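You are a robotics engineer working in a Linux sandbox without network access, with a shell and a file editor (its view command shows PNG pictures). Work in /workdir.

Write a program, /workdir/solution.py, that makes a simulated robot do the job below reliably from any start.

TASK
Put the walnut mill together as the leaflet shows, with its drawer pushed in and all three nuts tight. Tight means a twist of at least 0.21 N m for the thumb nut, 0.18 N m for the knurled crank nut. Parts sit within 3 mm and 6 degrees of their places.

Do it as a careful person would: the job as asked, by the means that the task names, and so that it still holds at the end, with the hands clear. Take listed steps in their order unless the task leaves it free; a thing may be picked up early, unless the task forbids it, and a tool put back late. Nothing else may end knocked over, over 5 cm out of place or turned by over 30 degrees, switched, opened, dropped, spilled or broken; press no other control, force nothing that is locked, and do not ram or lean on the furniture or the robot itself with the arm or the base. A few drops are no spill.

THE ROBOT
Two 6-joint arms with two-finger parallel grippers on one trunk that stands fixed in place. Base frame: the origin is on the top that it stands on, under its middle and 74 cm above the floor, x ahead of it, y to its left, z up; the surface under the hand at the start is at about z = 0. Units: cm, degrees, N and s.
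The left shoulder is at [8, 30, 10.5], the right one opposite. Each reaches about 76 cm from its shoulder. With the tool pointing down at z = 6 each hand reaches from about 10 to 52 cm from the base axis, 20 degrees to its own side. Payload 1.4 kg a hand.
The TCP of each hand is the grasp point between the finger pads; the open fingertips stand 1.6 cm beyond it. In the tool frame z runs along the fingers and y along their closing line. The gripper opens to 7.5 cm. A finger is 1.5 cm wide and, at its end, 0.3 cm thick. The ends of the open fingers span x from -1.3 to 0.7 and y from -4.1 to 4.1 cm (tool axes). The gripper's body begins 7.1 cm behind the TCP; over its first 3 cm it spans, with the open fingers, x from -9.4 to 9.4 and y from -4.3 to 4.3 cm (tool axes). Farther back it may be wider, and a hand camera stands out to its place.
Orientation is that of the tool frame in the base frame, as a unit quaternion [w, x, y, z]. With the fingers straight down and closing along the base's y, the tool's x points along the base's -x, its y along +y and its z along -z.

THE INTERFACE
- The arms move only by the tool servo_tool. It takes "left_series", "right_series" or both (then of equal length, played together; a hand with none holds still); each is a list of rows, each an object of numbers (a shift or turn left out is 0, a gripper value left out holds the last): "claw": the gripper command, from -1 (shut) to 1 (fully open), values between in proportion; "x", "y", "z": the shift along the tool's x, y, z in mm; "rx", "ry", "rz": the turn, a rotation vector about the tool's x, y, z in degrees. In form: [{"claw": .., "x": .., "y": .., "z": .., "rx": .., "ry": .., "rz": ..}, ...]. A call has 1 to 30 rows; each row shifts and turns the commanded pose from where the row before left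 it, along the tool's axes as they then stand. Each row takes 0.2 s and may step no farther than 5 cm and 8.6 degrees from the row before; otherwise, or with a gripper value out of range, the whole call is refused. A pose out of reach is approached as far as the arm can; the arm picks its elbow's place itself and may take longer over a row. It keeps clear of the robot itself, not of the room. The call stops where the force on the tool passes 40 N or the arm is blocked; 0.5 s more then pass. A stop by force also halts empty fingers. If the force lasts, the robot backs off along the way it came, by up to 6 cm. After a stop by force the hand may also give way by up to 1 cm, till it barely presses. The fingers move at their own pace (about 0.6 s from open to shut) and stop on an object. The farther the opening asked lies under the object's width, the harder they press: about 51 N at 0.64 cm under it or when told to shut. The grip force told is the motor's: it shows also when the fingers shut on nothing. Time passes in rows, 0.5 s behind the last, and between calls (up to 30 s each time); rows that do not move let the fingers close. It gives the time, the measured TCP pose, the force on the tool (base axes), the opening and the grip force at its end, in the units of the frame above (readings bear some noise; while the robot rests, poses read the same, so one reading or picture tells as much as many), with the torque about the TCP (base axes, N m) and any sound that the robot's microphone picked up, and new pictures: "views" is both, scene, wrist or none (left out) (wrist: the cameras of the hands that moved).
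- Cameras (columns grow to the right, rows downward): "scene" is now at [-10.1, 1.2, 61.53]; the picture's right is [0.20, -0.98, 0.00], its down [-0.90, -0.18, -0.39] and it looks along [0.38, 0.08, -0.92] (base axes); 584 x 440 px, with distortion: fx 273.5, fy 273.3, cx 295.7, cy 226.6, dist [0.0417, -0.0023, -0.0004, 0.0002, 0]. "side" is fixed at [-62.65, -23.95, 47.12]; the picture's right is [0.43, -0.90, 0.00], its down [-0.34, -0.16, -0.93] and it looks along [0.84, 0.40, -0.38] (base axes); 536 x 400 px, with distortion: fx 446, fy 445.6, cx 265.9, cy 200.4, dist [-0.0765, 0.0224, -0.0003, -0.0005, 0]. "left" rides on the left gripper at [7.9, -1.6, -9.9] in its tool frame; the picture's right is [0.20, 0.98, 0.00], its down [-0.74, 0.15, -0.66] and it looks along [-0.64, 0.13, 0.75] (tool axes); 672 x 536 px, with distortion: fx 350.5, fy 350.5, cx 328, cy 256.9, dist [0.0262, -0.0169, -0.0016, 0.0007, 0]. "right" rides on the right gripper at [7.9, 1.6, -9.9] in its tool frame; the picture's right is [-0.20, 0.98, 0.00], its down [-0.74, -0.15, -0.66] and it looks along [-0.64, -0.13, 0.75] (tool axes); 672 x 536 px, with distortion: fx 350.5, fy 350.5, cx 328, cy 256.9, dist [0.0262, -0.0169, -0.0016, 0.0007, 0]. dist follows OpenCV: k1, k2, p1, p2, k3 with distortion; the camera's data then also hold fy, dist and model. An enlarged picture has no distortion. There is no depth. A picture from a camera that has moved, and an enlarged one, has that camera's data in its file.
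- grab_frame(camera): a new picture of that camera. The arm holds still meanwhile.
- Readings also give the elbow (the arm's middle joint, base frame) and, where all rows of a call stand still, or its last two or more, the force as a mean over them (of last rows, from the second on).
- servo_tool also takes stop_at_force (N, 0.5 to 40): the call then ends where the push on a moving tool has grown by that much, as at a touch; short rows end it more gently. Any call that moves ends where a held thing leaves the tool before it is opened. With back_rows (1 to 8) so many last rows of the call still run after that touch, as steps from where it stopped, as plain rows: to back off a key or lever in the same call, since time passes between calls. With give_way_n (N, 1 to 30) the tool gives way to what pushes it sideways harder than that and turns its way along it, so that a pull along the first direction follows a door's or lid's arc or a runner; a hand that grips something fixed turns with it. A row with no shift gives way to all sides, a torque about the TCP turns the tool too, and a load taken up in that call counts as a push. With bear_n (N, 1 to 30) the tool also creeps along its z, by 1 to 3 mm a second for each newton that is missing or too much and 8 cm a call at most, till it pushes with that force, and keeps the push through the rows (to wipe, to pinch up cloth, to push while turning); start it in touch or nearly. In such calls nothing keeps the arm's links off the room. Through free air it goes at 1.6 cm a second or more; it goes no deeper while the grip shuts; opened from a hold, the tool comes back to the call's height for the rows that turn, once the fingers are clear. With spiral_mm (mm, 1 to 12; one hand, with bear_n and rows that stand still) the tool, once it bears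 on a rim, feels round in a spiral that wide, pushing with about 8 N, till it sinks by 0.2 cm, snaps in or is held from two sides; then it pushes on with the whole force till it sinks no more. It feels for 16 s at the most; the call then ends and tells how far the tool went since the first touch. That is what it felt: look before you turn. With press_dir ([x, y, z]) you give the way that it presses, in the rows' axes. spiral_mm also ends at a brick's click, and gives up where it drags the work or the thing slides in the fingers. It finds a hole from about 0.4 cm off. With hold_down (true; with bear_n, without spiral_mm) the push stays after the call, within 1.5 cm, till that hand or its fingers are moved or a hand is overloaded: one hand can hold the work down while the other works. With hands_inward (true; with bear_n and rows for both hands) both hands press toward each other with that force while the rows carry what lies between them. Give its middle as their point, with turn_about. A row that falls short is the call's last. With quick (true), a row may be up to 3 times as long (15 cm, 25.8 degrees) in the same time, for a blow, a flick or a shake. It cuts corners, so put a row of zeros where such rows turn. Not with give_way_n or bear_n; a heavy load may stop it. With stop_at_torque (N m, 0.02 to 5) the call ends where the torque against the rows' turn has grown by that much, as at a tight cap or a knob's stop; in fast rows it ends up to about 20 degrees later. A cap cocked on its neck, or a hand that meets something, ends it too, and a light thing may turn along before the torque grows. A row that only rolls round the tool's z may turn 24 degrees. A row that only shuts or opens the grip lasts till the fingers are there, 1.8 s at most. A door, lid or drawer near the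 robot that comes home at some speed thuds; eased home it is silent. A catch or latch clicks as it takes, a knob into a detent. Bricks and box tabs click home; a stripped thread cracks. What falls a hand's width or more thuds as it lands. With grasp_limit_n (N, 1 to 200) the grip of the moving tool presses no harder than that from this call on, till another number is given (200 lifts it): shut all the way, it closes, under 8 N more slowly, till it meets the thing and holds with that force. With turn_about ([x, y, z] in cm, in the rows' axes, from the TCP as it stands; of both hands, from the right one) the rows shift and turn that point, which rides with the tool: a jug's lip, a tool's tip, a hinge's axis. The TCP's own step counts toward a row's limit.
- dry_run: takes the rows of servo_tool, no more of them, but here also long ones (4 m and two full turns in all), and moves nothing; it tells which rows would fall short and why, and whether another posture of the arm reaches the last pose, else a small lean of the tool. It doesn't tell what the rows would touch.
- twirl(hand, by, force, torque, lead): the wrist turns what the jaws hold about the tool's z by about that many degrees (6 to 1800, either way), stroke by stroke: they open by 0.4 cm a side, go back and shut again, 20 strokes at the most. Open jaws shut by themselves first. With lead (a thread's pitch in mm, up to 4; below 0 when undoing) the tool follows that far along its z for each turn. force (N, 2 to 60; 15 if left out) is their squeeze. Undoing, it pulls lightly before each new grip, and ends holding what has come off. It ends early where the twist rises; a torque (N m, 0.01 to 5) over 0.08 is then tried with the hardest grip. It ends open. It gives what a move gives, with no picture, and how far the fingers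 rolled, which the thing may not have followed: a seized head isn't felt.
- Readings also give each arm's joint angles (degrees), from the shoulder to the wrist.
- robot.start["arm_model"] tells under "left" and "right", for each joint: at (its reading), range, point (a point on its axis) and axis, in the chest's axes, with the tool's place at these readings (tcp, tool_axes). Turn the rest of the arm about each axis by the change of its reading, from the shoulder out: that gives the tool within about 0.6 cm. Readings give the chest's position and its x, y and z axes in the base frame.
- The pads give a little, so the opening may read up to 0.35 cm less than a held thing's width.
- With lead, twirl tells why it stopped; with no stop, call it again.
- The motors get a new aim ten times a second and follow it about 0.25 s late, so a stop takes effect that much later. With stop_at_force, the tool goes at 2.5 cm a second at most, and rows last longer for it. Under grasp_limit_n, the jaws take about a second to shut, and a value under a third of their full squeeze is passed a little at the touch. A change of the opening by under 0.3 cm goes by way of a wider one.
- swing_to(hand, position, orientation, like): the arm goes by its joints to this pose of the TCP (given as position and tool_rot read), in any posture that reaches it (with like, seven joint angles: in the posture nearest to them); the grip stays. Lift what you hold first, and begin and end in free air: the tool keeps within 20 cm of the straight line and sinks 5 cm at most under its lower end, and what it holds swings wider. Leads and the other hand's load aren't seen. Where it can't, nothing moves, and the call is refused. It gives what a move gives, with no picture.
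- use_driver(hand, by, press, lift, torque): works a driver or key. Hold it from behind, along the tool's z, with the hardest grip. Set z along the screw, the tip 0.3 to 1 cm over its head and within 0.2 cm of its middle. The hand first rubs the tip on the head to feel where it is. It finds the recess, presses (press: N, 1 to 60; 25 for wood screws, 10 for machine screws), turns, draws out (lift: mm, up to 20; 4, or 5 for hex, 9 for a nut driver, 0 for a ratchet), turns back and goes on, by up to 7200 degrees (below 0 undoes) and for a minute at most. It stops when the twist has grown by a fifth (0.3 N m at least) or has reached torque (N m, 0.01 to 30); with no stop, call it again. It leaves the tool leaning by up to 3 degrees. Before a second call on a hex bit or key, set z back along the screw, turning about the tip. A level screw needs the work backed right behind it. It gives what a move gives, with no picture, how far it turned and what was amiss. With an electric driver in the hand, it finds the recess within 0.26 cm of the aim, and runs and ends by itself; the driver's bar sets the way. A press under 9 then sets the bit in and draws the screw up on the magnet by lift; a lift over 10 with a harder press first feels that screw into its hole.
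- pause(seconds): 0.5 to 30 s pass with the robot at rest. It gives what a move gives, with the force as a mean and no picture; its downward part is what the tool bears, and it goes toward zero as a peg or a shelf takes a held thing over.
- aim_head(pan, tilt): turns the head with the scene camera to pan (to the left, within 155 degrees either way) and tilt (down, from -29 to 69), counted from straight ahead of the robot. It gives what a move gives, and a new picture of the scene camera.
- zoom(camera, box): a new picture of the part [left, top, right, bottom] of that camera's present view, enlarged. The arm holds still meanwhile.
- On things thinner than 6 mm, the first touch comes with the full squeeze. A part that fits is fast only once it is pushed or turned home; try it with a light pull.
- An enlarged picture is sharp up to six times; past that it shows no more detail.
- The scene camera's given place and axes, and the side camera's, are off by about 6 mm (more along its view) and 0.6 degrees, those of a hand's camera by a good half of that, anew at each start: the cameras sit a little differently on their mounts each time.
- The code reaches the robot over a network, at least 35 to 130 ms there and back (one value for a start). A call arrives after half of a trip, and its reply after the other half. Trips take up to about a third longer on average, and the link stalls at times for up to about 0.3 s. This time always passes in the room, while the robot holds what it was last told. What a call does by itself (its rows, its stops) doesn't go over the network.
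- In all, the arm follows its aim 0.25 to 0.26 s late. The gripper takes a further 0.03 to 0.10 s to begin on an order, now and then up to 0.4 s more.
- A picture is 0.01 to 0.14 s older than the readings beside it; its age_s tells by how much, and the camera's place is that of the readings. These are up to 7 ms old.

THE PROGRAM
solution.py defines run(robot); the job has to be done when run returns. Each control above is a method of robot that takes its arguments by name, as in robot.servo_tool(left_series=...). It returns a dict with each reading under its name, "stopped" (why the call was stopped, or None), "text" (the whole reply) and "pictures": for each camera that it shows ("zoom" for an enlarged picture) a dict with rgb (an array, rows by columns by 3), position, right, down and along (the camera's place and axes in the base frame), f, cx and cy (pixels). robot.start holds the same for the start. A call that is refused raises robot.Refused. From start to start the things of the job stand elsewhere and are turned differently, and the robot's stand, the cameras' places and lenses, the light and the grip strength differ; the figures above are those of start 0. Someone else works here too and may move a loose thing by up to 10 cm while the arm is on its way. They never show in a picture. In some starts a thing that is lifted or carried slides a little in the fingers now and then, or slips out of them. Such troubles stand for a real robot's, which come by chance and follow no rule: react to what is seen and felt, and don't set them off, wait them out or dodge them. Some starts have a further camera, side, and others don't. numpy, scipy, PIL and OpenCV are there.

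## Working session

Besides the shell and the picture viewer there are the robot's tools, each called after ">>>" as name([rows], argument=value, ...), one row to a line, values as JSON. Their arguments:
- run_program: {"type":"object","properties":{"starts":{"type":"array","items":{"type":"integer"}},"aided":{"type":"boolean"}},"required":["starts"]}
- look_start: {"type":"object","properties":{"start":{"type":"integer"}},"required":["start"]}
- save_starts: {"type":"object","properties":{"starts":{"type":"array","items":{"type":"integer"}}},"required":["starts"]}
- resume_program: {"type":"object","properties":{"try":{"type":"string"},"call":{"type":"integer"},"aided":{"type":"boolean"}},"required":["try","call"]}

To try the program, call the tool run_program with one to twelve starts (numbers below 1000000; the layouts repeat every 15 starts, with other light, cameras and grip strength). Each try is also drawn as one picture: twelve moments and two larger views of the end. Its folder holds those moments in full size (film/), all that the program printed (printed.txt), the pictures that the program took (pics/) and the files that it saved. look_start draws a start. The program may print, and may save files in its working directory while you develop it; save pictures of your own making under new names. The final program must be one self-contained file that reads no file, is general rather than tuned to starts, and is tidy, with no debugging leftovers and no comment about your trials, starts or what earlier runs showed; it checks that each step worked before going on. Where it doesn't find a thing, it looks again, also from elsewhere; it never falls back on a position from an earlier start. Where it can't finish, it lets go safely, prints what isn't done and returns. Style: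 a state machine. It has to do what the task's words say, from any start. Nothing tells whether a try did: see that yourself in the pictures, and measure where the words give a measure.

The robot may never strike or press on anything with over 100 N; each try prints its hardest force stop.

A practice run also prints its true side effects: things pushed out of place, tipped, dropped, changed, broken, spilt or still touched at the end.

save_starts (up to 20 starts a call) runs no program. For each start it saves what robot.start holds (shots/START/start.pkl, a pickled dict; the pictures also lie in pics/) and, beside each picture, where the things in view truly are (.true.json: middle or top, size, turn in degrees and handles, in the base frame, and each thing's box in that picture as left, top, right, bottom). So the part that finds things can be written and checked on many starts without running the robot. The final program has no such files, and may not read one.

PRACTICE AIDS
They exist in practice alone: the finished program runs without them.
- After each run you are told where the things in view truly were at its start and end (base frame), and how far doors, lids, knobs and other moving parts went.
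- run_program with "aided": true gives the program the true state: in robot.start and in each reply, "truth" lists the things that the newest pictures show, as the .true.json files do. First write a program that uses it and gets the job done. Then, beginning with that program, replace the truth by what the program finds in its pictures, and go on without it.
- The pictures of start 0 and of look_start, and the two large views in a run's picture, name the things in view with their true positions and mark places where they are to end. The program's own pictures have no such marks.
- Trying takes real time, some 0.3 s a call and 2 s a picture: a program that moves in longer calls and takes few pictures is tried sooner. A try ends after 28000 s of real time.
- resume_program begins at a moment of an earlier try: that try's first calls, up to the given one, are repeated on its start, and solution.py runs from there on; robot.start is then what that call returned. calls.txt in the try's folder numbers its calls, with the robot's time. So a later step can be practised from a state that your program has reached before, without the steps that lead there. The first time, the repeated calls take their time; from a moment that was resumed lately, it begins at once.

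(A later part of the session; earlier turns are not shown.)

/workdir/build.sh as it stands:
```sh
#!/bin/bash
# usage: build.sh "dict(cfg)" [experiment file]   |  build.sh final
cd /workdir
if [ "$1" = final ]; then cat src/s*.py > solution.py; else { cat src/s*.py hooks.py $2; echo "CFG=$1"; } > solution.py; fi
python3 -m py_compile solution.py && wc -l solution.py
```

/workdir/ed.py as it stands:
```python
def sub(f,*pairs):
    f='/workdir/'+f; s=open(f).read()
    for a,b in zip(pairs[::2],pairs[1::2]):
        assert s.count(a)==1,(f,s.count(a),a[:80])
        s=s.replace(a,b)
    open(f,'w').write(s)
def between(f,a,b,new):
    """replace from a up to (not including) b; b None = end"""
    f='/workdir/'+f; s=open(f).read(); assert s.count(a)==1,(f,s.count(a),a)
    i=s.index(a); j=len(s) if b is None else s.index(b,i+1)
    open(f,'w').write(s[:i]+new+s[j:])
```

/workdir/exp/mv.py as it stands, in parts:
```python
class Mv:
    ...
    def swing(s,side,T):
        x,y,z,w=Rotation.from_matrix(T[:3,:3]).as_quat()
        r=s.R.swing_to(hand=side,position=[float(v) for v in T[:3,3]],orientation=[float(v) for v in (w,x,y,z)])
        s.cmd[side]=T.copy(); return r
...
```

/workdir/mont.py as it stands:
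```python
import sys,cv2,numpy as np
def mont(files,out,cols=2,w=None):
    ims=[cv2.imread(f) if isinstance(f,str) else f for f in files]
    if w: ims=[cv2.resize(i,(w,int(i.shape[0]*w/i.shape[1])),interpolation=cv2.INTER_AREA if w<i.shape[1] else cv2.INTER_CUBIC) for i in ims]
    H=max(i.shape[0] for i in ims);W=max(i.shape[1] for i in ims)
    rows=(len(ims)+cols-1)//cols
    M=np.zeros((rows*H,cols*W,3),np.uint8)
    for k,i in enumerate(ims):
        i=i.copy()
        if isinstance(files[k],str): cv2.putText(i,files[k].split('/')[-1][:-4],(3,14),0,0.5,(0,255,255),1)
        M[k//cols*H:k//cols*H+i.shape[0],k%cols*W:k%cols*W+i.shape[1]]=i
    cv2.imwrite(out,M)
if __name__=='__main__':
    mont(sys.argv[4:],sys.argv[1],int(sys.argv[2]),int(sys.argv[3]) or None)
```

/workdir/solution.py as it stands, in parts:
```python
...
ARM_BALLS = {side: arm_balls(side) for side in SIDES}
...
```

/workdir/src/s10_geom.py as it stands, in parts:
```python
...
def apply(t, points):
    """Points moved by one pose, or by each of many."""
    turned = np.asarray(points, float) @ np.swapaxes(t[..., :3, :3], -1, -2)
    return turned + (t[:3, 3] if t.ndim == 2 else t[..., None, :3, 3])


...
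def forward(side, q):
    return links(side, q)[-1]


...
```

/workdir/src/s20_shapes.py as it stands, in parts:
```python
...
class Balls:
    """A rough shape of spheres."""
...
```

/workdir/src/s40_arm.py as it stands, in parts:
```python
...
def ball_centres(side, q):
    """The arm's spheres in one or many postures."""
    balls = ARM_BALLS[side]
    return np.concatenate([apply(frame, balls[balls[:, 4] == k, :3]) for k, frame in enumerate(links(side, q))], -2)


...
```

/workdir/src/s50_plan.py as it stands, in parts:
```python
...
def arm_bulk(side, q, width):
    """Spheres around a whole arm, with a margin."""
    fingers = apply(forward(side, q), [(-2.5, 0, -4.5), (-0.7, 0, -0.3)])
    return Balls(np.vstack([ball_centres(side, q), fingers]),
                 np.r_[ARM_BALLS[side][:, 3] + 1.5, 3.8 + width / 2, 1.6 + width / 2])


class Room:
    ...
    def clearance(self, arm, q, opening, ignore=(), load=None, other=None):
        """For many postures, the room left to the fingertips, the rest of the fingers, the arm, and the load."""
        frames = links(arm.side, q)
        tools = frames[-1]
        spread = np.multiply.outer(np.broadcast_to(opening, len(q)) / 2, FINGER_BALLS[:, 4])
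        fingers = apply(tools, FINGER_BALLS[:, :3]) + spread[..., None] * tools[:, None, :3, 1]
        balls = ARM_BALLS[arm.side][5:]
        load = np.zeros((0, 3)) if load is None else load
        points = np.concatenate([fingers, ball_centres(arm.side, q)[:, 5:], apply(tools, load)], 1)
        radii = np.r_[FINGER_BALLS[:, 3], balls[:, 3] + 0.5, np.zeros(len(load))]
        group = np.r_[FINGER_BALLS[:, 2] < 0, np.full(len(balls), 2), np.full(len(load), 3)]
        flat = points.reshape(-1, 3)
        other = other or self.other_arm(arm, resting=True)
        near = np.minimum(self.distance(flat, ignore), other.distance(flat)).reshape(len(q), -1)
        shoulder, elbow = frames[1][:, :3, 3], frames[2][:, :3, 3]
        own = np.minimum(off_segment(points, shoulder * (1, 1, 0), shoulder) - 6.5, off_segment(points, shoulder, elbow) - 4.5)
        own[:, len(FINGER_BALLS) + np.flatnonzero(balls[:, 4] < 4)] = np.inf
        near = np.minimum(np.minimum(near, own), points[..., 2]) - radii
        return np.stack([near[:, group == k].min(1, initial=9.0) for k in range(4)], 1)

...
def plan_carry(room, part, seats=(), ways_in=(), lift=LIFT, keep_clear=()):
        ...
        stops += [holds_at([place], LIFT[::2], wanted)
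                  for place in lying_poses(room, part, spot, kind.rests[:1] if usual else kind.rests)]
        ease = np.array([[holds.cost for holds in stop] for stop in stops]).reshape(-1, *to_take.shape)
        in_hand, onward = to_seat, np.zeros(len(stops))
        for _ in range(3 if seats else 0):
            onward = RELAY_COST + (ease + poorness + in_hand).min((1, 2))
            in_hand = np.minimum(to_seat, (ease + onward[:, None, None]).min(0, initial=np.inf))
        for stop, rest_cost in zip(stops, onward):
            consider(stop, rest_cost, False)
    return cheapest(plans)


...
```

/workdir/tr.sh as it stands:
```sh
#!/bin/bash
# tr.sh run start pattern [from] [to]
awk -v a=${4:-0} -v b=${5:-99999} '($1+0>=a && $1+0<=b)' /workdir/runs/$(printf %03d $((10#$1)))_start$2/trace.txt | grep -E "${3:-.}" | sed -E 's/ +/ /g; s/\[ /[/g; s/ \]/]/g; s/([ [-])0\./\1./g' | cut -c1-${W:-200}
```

```bash
cd /workdir && cp -r src bak/src_f && cat > /tmp/e.py <<'EOF'
from ed import *
f='src/s50_plan.py'
sub(f,'''    """Spheres around a whole arm, with a margin."""
    fingers = apply(forward(side, q), [(-2.5, 0, -4.5), (-0.7, 0, -0.3)])
    return Balls(np.vstack([ball_centres(side, q), fingers]),
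                 np.r_[ARM_BALLS[side][:, 3] + 1.5, 3.8 + width / 2, 1.6 + width / 2])''',
'''    """Spheres around a whole arm, with a margin around the links that swing."""
    fingers, balls = apply(forward(side, q), [(-2.5, 0, -4.5), (-0.7, 0, -0.3)]), ARM_BALLS[side]
    return Balls(np.vstack([ball_centres(side, q), fingers]),
                 np.r_[balls[:, 3] + np.where(balls[:, 4], 1.5, 0.3), 3.8 + width / 2, 1.6 + width / 2])''',
"shoulder) - 6.5,","shoulder) - 5.4,")
EOF
PYTHONPATH=. python3 /tmp/e.py && ./build.sh "dict(until='s.setbacks>=3 or time.time()-t0>2700')" && time python3 keep/feas.py 5
```

```text
2687 solution.py
5 36s drawer:L2@15/l1 burr ri:L11@40 spindle:R2@90 hopper:L2@50 bridge:R13@10 bushing:L1@35 thumb n:L2@35/l6@30x105 thumb n:L3@30/l6@24x120 crank:L4@40 crank n:L2@40/l7@36x90
real	0m36.259s
user	0m36.330s
sys	0m0.120s
```

>>> run_program(starts=[30,31,33,37])

```text
start 30: the program ran to its end; ended at 82 s after 79 calls; force stops 0; side effects: mill nut is still touched; picture: runs/021_start30/film.png
truly, at the start (base frame, cm): walnut mill base middle [28.7, 10.0, 9.4], turned -131.0 degrees; nut drawer middle [49.1, 19.0, 2.3], turned -114.0 degrees; burr ring middle [41.8, 46.5, 1.0], turned 126.0 degrees; burr spindle middle [-7.0, -9.9, 1.2], turned 51.0 degrees; mill hopper middle [45.5, 36.1, 2.7], turned -45.0 degrees; bridge bar middle [15.1, -19.8, 0.5], turned -7.0 degrees; brass bushing middle [41.6, 0.4, 1.1], turned -69.0 degrees; mill crank middle [5.5, -5.6, 2.2], turned -136.0 degrees; thumb nut middle [16.4, 20.4, 0.7], turned 61.0 degrees; thumb nut middle [33.5, -5.9, 0.7], turned -134.0 degrees; knurled crank nut middle [30.6, 34.2, 0.7], turned 67.0 degrees; bag of walnuts middle [17.0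, -42.4, 9.5], turned -147.0 degrees; spindle block middle [26.5, -9.5, 1.5], turned -135.0 degrees; leaflet middle [59.3, -2.9, 13.3], turned -138.0 degrees; cinnamon tin middle [82.7, 23.3, 6.4], turned -124.0 degrees
truly, at the end (base frame, cm): walnut mill base middle [28.7, 10.0, 9.4], turned -131.0 degrees; nut drawer middle [49.1, 19.0, 2.3], turned -114.0 degrees; burr ring middle [41.8, 46.5, 1.0], turned 126.0 degrees; burr spindle middle [-7.0, -9.9, 1.2], turned 51.0 degrees; mill hopper middle [45.5, 36.1, 2.7], turned -45.0 degrees; bridge bar middle [15.1, -19.8, 0.5], turned -7.0 degrees; brass bushing middle [41.6, 0.4, 1.1], turned -69.0 degrees; mill crank middle [5.5, -5.6, 2.2], turned -136.0 degrees; thumb nut middle [16.7, 20.6, 4.5], turned 61.0 degrees; thumb nut middle [33.5, -5.9, 0.7], turned -134.0 degrees; knurled crank nut middle [30.6, 34.2, 0.7], turned 67.0 degrees; spindle block middle [26.5, -9.5, 1.5], turned -135.0 degrees
in (*distances, self.hover + 1.2)]
            ~~~~~~~~~~~^^^^^^^^^^^^^^^^^^^^^^
  File "solution.py", line 1259, in offset
    tilt = turned_about(turn(mill[:3, :3] @ sway * free), apply(mill, self.seat[:3, 3]))
                             ~~~~~~~~~~~~~^~~~~~
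ValueError: matmul: Input operand 1 does not have enough dimensions (has 0, gufunc core with signature (n?,k),(k,m?)->(n?,m?) requires 1)

start 31: the program ran to its end; ended at 131 s after 124 calls; force stops 0; side effects: none; picture: runs/021_start31/film.png
truly, at the start (base frame, cm): walnut mill base middle [29.1, 14.8, 9.4], turned 85.0 degrees; nut drawer middle [42.3, 29.3, 2.3], turned -131.0 degrees; burr ring middle [56.0, 33.6, 1.0], turned -82.0 degrees; burr spindle middle [9.9, 5.6, 1.2], turned 49.0 degrees; mill hopper middle [61.3, 22.2, 2.7], turned -38.0 degrees; bridge bar middle [17.7, -20.9, 0.5], turned -132.0 degrees; brass bushing middle [39.2, -0.8, 1.1], turned -131.0 degrees; mill crank middle [4.1, -17.8, 2.2], turned 43.0 degrees; thumb nut middle [20.3, 2.7, 0.7], turned -137.0 degrees; thumb nut middle [23.0, -3.5, 0.7], turned -144.0 degrees; knurled crank nut middle [43.7, 4.8, 0.7], turned 14.0 degrees; bag of walnuts middle [17.0, -42.4, 9.5], turned -147.0 degrees; spindle block middle [26.5, -9.5, 1.5], turned -135.0 degrees; leaflet middle [48.9, -12.3, 13.3], turned -141.0 degrees; cinnamon tin middle [82.7, 23.3, 6.4], turned -124.0 degrees
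truly, at the end (base frame, cm): walnut mill base middle [29.1, 14.8, 9.4], turned 85.0 degrees; nut drawer middle [44.5, 18.5, 3.1], turned -31.0 degrees; burr ring middle [56.0, 33.6, 1.0], turned -82.0 degrees; burr spindle middle [9.9, 5.6, 1.2], turned 49.0 degrees; mill hopper middle [61.3, 22.2, 2.7], turned -38.0 degrees; bridge bar middle [17.7, -20.9, 0.5], turned -132.0 degrees; brass bushing middle [39.2, -0.8, 1.1], turned -131.0 degrees; mill crank middle [4.1, -17.8, 2.2], turned 43.0 degrees; thumb nut middle [20.3, 2.7, 0.7], turned -137.0 degrees; thumb nut middle [23.0, -3.5, 0.7], turned -144.0 degrees; knurled crank nut middle [43.7, 4.8, 0.7], turned 14.0 degrees; leaflet middle [48.9, -12.3, 13.3], turned -141.0 degrees; spindle block middle [26.5, -9.5, 1.5], turned -135.0 degrees; bag of walnuts middle [17.0, -42.4, 9.5], turned -147.0 degrees; cinnamon tin middle [82.7, 23.3, 6.4], turned -124.0 degrees
fetch: the drawer is not where it was
insert: the left arm was stopped on its way
set_down: the drawer did not stay where it was put
until 0 202

start 33: the program ran to its end; ended at 77 s after 80 calls; force stops 0; side effects: mill top nut is still touched; picture: runs/021_start33/film.png
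truly, at the start (base frame, cm): walnut mill base middle [34.8, 4.0, 9.4], turned 128.0 degrees; nut drawer middle [52.6, 46.2, 2.3], turned -70.0 degrees; burr ring middle [44.8, 30.8, 1.0], turned 67.0 degrees; burr spindle middle [22.1, 20.7, 1.2], turned 120.0 degrees; mill hopper middle [66.4, 17.9, 2.7], turned -32.0 degrees; bridge bar middle [12.7, -13.4, 0.5], turned -14.0 degrees; brass bushing middle [65.0, 40.0, 1.1], turned 149.0 degrees; mill crank middle [-6.1, -9.6, 2.2], turned -27.0 degrees; thumb nut middle [28.9, -25.7, 0.7], turned -150.0 degrees; thumb nut middle [13.9, 9.9, 0.7], turned 34.0 degrees; knurled crank nut middle [44.4, 17.9, 0.7], turned -1.0 degrees; spindle block middle [26.5, -9.5, 1.5], turned -135.0 degrees; bag of walnuts middle [17.0, -42.4, 9.5], turned -147.0 degrees; leaflet middle [53.8, -10.3, 13.3], turned -131.0 degrees; cinnamon tin middle [82.7, 23.3, 6.4], turned -124.0 degrees
truly, at the end (base frame, cm): walnut mill base middle [34.8, 4.0, 9.4], turned 128.0 degrees; nut drawer middle [52.6, 46.2, 2.3], turned -70.0 degrees; burr ring middle [44.8, 30.8, 1.0], turned 67.0 degrees; burr spindle middle [22.1, 20.7, 1.2], turned 120.0 degrees; mill hopper middle [66.4, 17.9, 2.7], turned -32.0 degrees; bridge bar middle [12.7, -13.4, 0.5], turned -14.0 degrees; brass bushing middle [65.0, 40.0, 1.1], turned 149.0 degrees; mill crank middle [-6.1, -9.6, 2.2], turned -27.0 degrees; thumb nut middle [28.9, -25.7, 0.7], turned -150.0 degrees; thumb nut middle [13.9, 9.9, 0.7], turned 34.0 degrees; knurled crank nut middle [44.3, 18.0, 5.4], turned -1.0 degrees; leaflet middle [53.8, -10.3, 13.3], turned -131.0 degrees; spindle block middle [26.5, -9.5, 1.5], turned -135.0 degrees; bag of walnuts middle [17.0, -42.4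, 9.5], turned -147.0 degrees; cinnamon tin middle [82.7, 23.3, 6.4], turned -124.0 degrees
in (*distances, self.hover + 1.2)]
            ~~~~~~~~~~~^^^^^^^^^^^^^^^^^^^^^^
  File "solution.py", line 1259, in offset
    tilt = turned_about(turn(mill[:3, :3] @ sway * free), apply(mill, self.seat[:3, 3]))
                             ~~~~~~~~~~~~~^~~~~~
ValueError: matmul: Input operand 1 does not have enough dimensions (has 0, gufunc core with signature (n?,k),(k,m?)->(n?,m?) requires 1)

start 37: the program ran to its end; ended at 425 s after 321 calls; force stops 0; side effects: mill bridge is still touched; picture: runs/021_start37/film.png
truly, at the start (base frame, cm): walnut mill base middle [41.8, 8.0, 9.4], turned 150.0 degrees; nut drawer middle [43.7, 35.6, 2.3], turned -153.0 degrees; burr ring middle [26.3, 25.6, 1.0], turned 71.0 degrees; burr spindle middle [24.8, 14.9, 1.2], turned 127.0 degrees; mill hopper middle [64.3, 29.5, 2.7], turned 124.0 degrees; bridge bar middle [36.6, -27.3, 0.5], turned 169.0 degrees; brass bushing middle [37.0, 25.5, 1.1], turned -28.0 degrees; mill crank middle [13.8, -5.0, 2.2], turned 54.0 degrees; thumb nut middle [16.3, 5.8, 0.7], turned 120.0 degrees; thumb nut middle [6.6, -14.4, 0.7], turned 100.0 degrees; knurled crank nut middle [17.2, 22.9, 0.7], turned -54.0 degrees; bag of walnuts middle [20.5, -38.9, 9.5], turned -147.0 degrees; spindle block middle [30.1, -6.0, 1.5], turned -135.0 degrees; leaflet middle [60.4, -5.5, 13.3], turned -138.0 degrees; tea tin middle [2.5, -59.8, 5.8], turned -124.0 degrees
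truly, at the end (base frame, cm): walnut mill base middle [41.8, 8.0, 9.4], turned 150.0 degrees; nut drawer middle [41.7, 7.8, 3.9], turned 150.0 degrees; burr ring middle [40.6, 5.8, 10.8], turned -30.0 degrees; burr spindle middle [40.6, 5.8, 14.1], turned 10.0 degrees; mill hopper middle [40.7, 5.8, 13.3], turned 43.0 degrees; bridge bar middle [36.8, -27.1, 4.3], turned 169.0 degrees; brass bushing middle [37.0, 25.5, 1.1], turned -28.0 degrees; mill crank middle [13.8, -5.0, 2.2], turned 54.0 degrees; thumb nut middle [16.3, 5.8, 0.7], turned 120.0 degrees; thumb nut middle [6.6, -14.4, 0.7], turned 100.0 degrees; knurled crank nut middle [17.2, 22.9, 0.7], turned -54.0 degrees; bag of walnuts middle [20.5, -38.9, 9.5], turned -147.0 degrees; spindle block middle [30.1, -6.0, 1.5], turned -135.0 degrees; leaflet middle [60.4, -5.5, 13.3], turned -138.0 degrees
in (*distances, self.hover + 1.2)]
            ~~~~~~~~~~~^^^^^^^^^^^^^^^^^^^^^^
  File "solution.py", line 1259, in offset
    tilt = turned_about(turn(mill[:3, :3] @ sway * free), apply(mill, self.seat[:3, 3]))
                             ~~~~~~~~~~~~~^~~~~~
ValueError: matmul: Input operand 1 does not have enough dimensions (has 0, gufunc core with signature (n?,k),(k,m?)->(n?,m?) requires 1)
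```

```bash
cd /workdir && sed -i 's/consider(stop, rest_cost, False)/consider(stop, rest_cost)/' src/s50_plan.py && W=230 ./tr.sh 21 31 '.' 66 130 | grep -v FIND | head -90
```

```text
67 LOOK False 4 drawer=0.22 .3/0.2/0.2 dhand [-.76 1.73 -.06] dlocal [.04 -.08 . .08 .02 .1] 
67 PRINT fetch: the drawer is not where it was
67 STATE recover drawer t=105 cpu=23 
67 STATE survey drawer t=105 cpu=23 
68 move<travel l 18 pad [32.09 41.86 34.89] lag [.1 -.27 -.55] w 2.91 F [.2 .4 -.6] Tz -.07 
69 move<travel l 3 pad [32.09 41.86 34.9] lag [.1 -.27 -.54] w 2.91 F [.5 -.3 -1.] Tz -.01 
80 STATE search drawer t=124 cpu=29 
86 CHART [25. 45.] [-20. 45.]
86 STATE choose drawer t=131 cpu=29 
86 STATE fetch drawer t=132 cpu=30 drawer left cost 8.7 final True w .35 pad [4.22 -.8 2.8] q [-8. 10. 115. 34. 14. 33.] -> [-53. -14. 134. 43. -18. -45.]
87 move<travel l 18 pad [40.16 24.34 9.04] lag [-.12 .32 .47] w 2.91 F [1.8 2. 2.6] Tz .03 
90 LOOK True 1 drawer=0.72 base=0.82 .8/0.6/0.7 dhand [-.25 .06 .07] dlocal [.03 .02 .03 .1 -.14 .08] 
91 move<reach l 6 pad [40.86 23.25 4.52] lag [-.17 -.11 -.01] w 2.91 F [-2.7 1.4 -.9] Tz -.05 
93 LOOK True 4 drawer=0.70 .7/0.7 dhand [-.04 -.12 -.07] dlocal [.02 -.01 . -.03 -.02 .15] 
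94 move<reach l 3 pad [41.42 23. 2.9] lag [.11 -.07 .12] w 2.91 F [.3 -.1 .9] Tz -.01 
95 move<settle l 1 pad [41.34 23.04 2.64] lag [.02 -.01 -.16] w 2.91 F [-4. .5 -.4] Tz -.02 
96 move<settle l 1 pad [41.32 23.08 2.62] lag [.02 .02 -.13] w 2.91 F [.3 . .] Tz -.01 
97 move<settle l 1 pad [41.33 23.14 2.65] lag [.02 .07 -.1] w 2.91 F [4.8 -1.5 -.5] Tz .07 
98 move<settle l 1 pad [41.25 23.1 2.62] lag [-.05 .02 -.14] w 2.91 F [1.2 -.3 -1.] Tz .02 
99 move<settle l 1 pad [41.14 23.08 2.64] lag [-.15 . -.11] w 2.91 F [-.4 .3 -.7] Tz -.03 
100 shut<grasp l 2 pad [41.11 23.08 2.63] lag [-.03 -. -.01] w .33 F [-.3 -.8 -.1] Tz .03 
101 move<fetch l 6 pad [40.96 23.18 7.4] lag [-.15 .1 -.24] w .33 F [6.6 -.8 .1] Tz .01 off [20.53 9.22 3.21] rot [-.25 .18 -38.41]
103 LOOK True 1 drawer=0.72 base=0.87 .7/0.7 dhand [-.02 -.14 -.07] dlocal [.13 -. .04 -.06 -.09 -.05] 
103 STATE insert drawer t=152 cpu=32 
105 move<travel l 42 pad [10.25 11.87 8.82] lag [.37 -1.65 1.85] w .36 F [-.7 -1.9 9.8] Tz .0 off [-12.49 -.62 4.52] rot [-2.89 -.94 -.34]
106 move<travel l 3 pad [10.24 11.86 8.82] lag [.36 -1.66 1.85] w .36 F [.5 -3.8 9.] Tz .05 off [-12.5 -.63 4.52] rot [-2.89 -.94 -.34]
106 PRINT insert: the left arm was stopped on its way
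106 STATE recover drawer t=166 cpu=32 
106 STATE unload drawer t=166 cpu=32 
107 relax<unload l 4 pad [10.29 11.65 9.24] lag [.04 -.21 .41] w .33 F [.8 .4 -2.6] Tz .01 off [-12.42 -.81 5.] rot [-2.01 -1.21 -.63]
109 LOOK True 1 drawer=0.75 base=0.70 .8/0.7 dhand [-.39 .03 -.54] dlocal [-.02 -.01 .02 -.12 -.02 .02] 
109 STATE set_down drawer t=170 cpu=33 
111 move<travel l 39 pad [47.45 16.93 7.92] lag [.24 -.15 .33] w .33 F [-.4 -.2 -.9] Tz -.01 off [.3 -.09 5.32] rot [.48 -.72 -.44]
113 LOOK True 1 drawer=0.77 base=0.82 .8/0.7 dhand [.45 -.43 .26] dlocal [.03 -.02 -.02 -.28 -.19 -.14] 
114 move<set_down l 5 pad [47.22 17.23 4.01] lag [.03 .14 -.07] w .33 F [3.3 -2. 3.1] Tz .08 off [.01 .16 1.47] rot [.67 .12 .22]
116 LOOK True 1 drawer=0.79 base=0.77 .9/0.7 dhand [.02 .09 -.02] dlocal [-.01 -.01 .01 -.09 .18 .13] 
117 move<set_down l 3 pad [47.19 17.25 3.93] lag [. .18 1.14] w .33 F [2.8 -1.5 5.1] Tz .05 off [.03 .16 1.31] rot [-.24 -.43 -.18]
118 move<set_down l 3 pad [47.17 17.25 3.93] lag [-.01 .18 1.14] w .33 F [1.6 -2.2 5.6] Tz .07 off [.02 .16 1.31] rot [-.23 -.42 -.18]
119 press<set_down l 7 pad [47.19 17.12 3.7] lag [. .04 1.41] w .36 F [3.4 -.5 11.5] Tz .04 off [.06 .04 1.06] rot [-.28 -.68 -.5]
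120 relax<let_go l 4 pad [47.17 17.17 3.13] lag [-.02 .05 -.57] w 2.94 F [.2 -.6 2.6] Tz -.08 
121 move<let_go l 7 pad [46.58 16.06 7.89] lag [.12 .04 -1.08] w 2.94 F [.6 .4 -1.1] Tz -.01 
122 move<let_go l 3 pad [46.58 16.05 7.89] lag [.12 .03 -1.08] w 2.94 F [-.2 1. -1.1] Tz -.04 
124 LOOK False 4 drawer=0.26 .3/0.2 dhand [.02 .2 .02] dlocal [-. . . . . .] 
124 PRINT set_down: the drawer did not stay where it was put
124 STATE recover drawer t=202 cpu=36 
124 PRINT until 0 202
```

```bash
cd /workdir && for s in 30 33 37; do W=220 ./tr.sh 21 $s 'STATE|PRINT|!!'; done
```

```text
0 STATE prepare drawer t=0 cpu=1 
44 STATE survey drawer t=73 cpu=17 
57 STATE search drawer t=92 cpu=21 
63 STATE choose drawer t=99 cpu=21 
63 STATE fetch drawer t=101 cpu=23 thumb nut right cost 2.0 final True w 2.96 pad [. . 1.1] q [78. 35. 87. 24. -9. -13.] -> [73. -11. 144. 13. 8. 11.]
79 STATE insert drawer t=126 cpu=25 
79 PRINT in (*distances, self.hover + 1.2)]
0 STATE prepare drawer t=0 cpu=1 
45 STATE survey drawer t=77 cpu=18 
57 STATE search drawer t=92 cpu=21 
63 STATE choose drawer t=99 cpu=22 
63 STATE fetch drawer t=102 cpu=24 crank nut left cost 1.0 final True w 2.54 pad [-. . 1.1] q [-16. 39. 76. 60. . 1.] -> [-69. 23. 99. 53. 3. 41.]
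80 STATE insert drawer t=123 cpu=26 
80 PRINT in (*distances, self.hover + 1.2)]
0 STATE prepare drawer t=0 cpu=1 
45 STATE survey drawer t=74 cpu=18 
57 STATE search drawer t=88 cpu=21 
63 STATE choose drawer t=96 cpu=21 
63 STATE fetch drawer t=97 cpu=22 drawer left cost 1.4 final True w 1.15 pad [1.5 -4.03 3.3] q [14. 16. 105. 44. -4. -13.] -> [-26. 26. 87. 52. 1. 4.]
80 STATE insert drawer t=115 cpu=23 
98 STATE choose drawer t=152 cpu=28 
98 STATE push drawer t=152 cpu=28 
119 STATE choose drawer t=182 cpu=30 
119 STATE advance drawer t=182 cpu=30 
119 STATE choose burr ring t=182 cpu=30 
119 STATE fetch burr ring t=184 cpu=32 burr ring left cost 6.9 final True w 5.2 pad [. -. 1.8] q [-17. -11. 136. 55. -20. -89.] -> [-35. 24. 75. 61. -2. -5.]
131 STATE insert burr ring t=206 cpu=35 
197 STATE choose burr ring t=346 cpu=44 
197 STATE advance burr ring t=346 cpu=44 
197 STATE choose spindle t=346 cpu=44 
197 STATE fetch spindle t=372 cpu=70 spindle left cost 7.6 final True w 1.2 pad [. -. 9.] q [-11. 16. 121. 57. 24. -46.] -> [-14. 11. 103. 31. 65. 53.]
216 STATE insert spindle t=408 cpu=73 
245 STATE choose spindle t=458 cpu=78 
245 STATE advance spindle t=458 cpu=78 
245 STATE choose hopper t=458 cpu=78 
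245 STATE fetch hopper t=459 cpu=79 hopper left cost 3.0 final True w .3 pad [-1.42 3.9 4.95] q [5. 35. 91. -1. 2. 2.] -> [-18. 10. 98. 31. 40. 36.]
264 STATE insert hopper t=481 cpu=80 
303 STATE choose hopper t=573 cpu=85 
303 STATE advance hopper t=573 cpu=85 
303 STATE choose bridge t=573 cpu=85 
303 STATE fetch bridge t=575 cpu=87 bridge right cost 9.8 final True w 3.0 pad [-. . .95] q [7. 5. 124. 32. 6. 16.] -> [38. -13. 139. 56. 20. 99.]
321 STATE insert bridge t=603 cpu=89 
321 PRINT in (*distances, self.hover + 1.2)]
```

```bash
cd /workdir && W=230 ./tr.sh 21 31 '.' 0 67 | cut -c1-200 | tail -42; ls runs/021_start31/look | tr '\n' ' '; python3 mont.py /tmp/m.jpg 1 1400 runs/021_start31/look/0067.jpg runs/021_start31/look/0090.jpg runs/021_start31/look/0109.jpg runs/021_start31/look/0116.jpg
```

```text
0 STATE prepare drawer t=0 cpu=1 
1 open<calibrate l 1 pad [40.05 29.58 11.35] lag [.01 -.02 .] w 7.5 F [.1 -.1 -.2] Tz .02 
3 open<calibrate l 1 pad [40.05 29.57 11.35] lag [.01 -.03 .] w 3.99 F [.2 .6 .] Tz .01 
5 move<prepare l 21 pad [31.74 29.67 35.49] lag [.1 -.14 -.12] w 3.99 F [.1 3.7 .9] Tz -.11 
6 open<calibrate r 1 pad [31.38 -29.68 17.16] lag [. .01 -.01] w 7.5 F [-.1 -.3 1.3] Tz .01 
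8 open<calibrate r 1 pad [31.38 -29.67 17.16] lag [. .02 -.01] w 3.99 F [-.4 .4 .] Tz -.01 
10 move<prepare r 21 pad [31.71 -29.73 35.5] lag [.08 . -.11] w 3.99 F [.6 -.1 .2] Tz .03 
16 CHART [25. 45.] [-20. 45.]
27 FIND base True pre 1.03 ['1.03/0.71 e4.5 T0'] [24.76 15.83 9.42]
28 FIND leaflet True pre 1.23 ['1.29/0.97 e0.7 T0'] [49.11 -11.66 13.27]
29 FIND drawer True pre 1.06 ['1.11/0.81 e1.1 T0'] [42.55 30.34 2.21]
30 FIND block True pre 1.33 ['1.35/0.96 e1.2 T0'] [26.07 -8.41 1.51]
31 FIND bridge True pre 1.34 ['1.36/0.98 e1.2 T0'] [17.23 -19.78 .51]
32 FIND crank True pre 1.23 ['1.25/0.92 e1.3 T1'] [3.66 -16.62 2.25]
33 FIND hopper True pre .98 ['0.99/0.88 e1.3 T0'] [61.17 23.5 2.72]
34 FIND spindle True pre .81 ['1.08/0.78 e1.3 T97'] [9.52 6.79 1.03]
35 FIND burr ring True pre 1.03 ['1.15/0.85 e1.5 T0'] [55.94 35.09 1.]
36 FIND bushing True pre 1.19 ['1.24/0.94 e1.3 T0'] [38.9 .46 1.04]
37 FIND thumb nut True pre 1.16 ['1.22/0.86 e1.2 T0'] [19.98 3.9 .7]
38 FIND thumb nut True pre 1.06 ['1.16/0.82 e1.2 T0'] [22.63 -2.33 .7]
39 FIND crank nut True pre 1.02 ['1.15/0.83 e1.3 T0'] [43.44 6.09 .7]
45 CHART [25. 45.] [-20. 45.]
45 STATE survey drawer t=75 cpu=18 
46 move<travel l 9 pad [31.86 42.21 35.57] lag [-.12 .09 .13] w 3.99 F [.9 .5 1.6] Tz -.01 
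47 move<travel r 12 pad [32.83 -39.89 35.57] lag [-.12 -.08 .13] w 3.99 F [1.1 .3 1.5] Tz .0 
57 STATE search drawer t=90 cpu=21 
63 CHART [25. 45.] [-20. 45.]
63 STATE choose drawer t=98 cpu=21 
63 STATE fetch drawer t=98 cpu=22 drawer left cost 3.6 final True w .35 pad [4.22 -.8 2.8] q [3. 1. 126. 30. 20. 40.] -> [-56. -17. 137. 40. -23. -47.]
64 move<travel l 18 pad [37.67 29.31 8.68] lag [.15 .16 .18] w 2.91 F [. 1.1 1.9] Tz .0 
67 LOOK False 4 drawer=0.22 .3/0.2/0.2 dhand [-.76 1.73 -.06] dlocal [.04 -.08 . .08 .02 .1] 
67 PRINT fetch: the drawer is not where it was
67 STATE recover drawer t=105 cpu=23 
67 STATE survey drawer t=105 cpu=23 
0016_chart.png 0026_seek.jpg 0026_seek.pkl 0027_f.jpg 0028_f.jpg 0029_f.jpg 0030_f.jpg 0031_f.jpg 0032_f.jpg 0033_f.jpg 0034_f.jpg 0035_f.jpg 0036_f.jpg 0037_f.jpg 0038_f.jpg 0039_f.jpg 0045_chart.png 0057_seek.jpg 0057_seek.pkl 0063_chart.png 0067.jpg 0067.pkl 0079_seek.jpg 0079_seek.pkl 0080_f.jpg 0086_chart.png 0090.jpg 0090.pkl 0093.jpg 0093.pkl 0103.jpg 0103.pkl 0109.jpg 0109.pkl 0113.jpg 0113.pkl 0116.jpg 0116.pkl 0124.jpg 0124.pkl 
```

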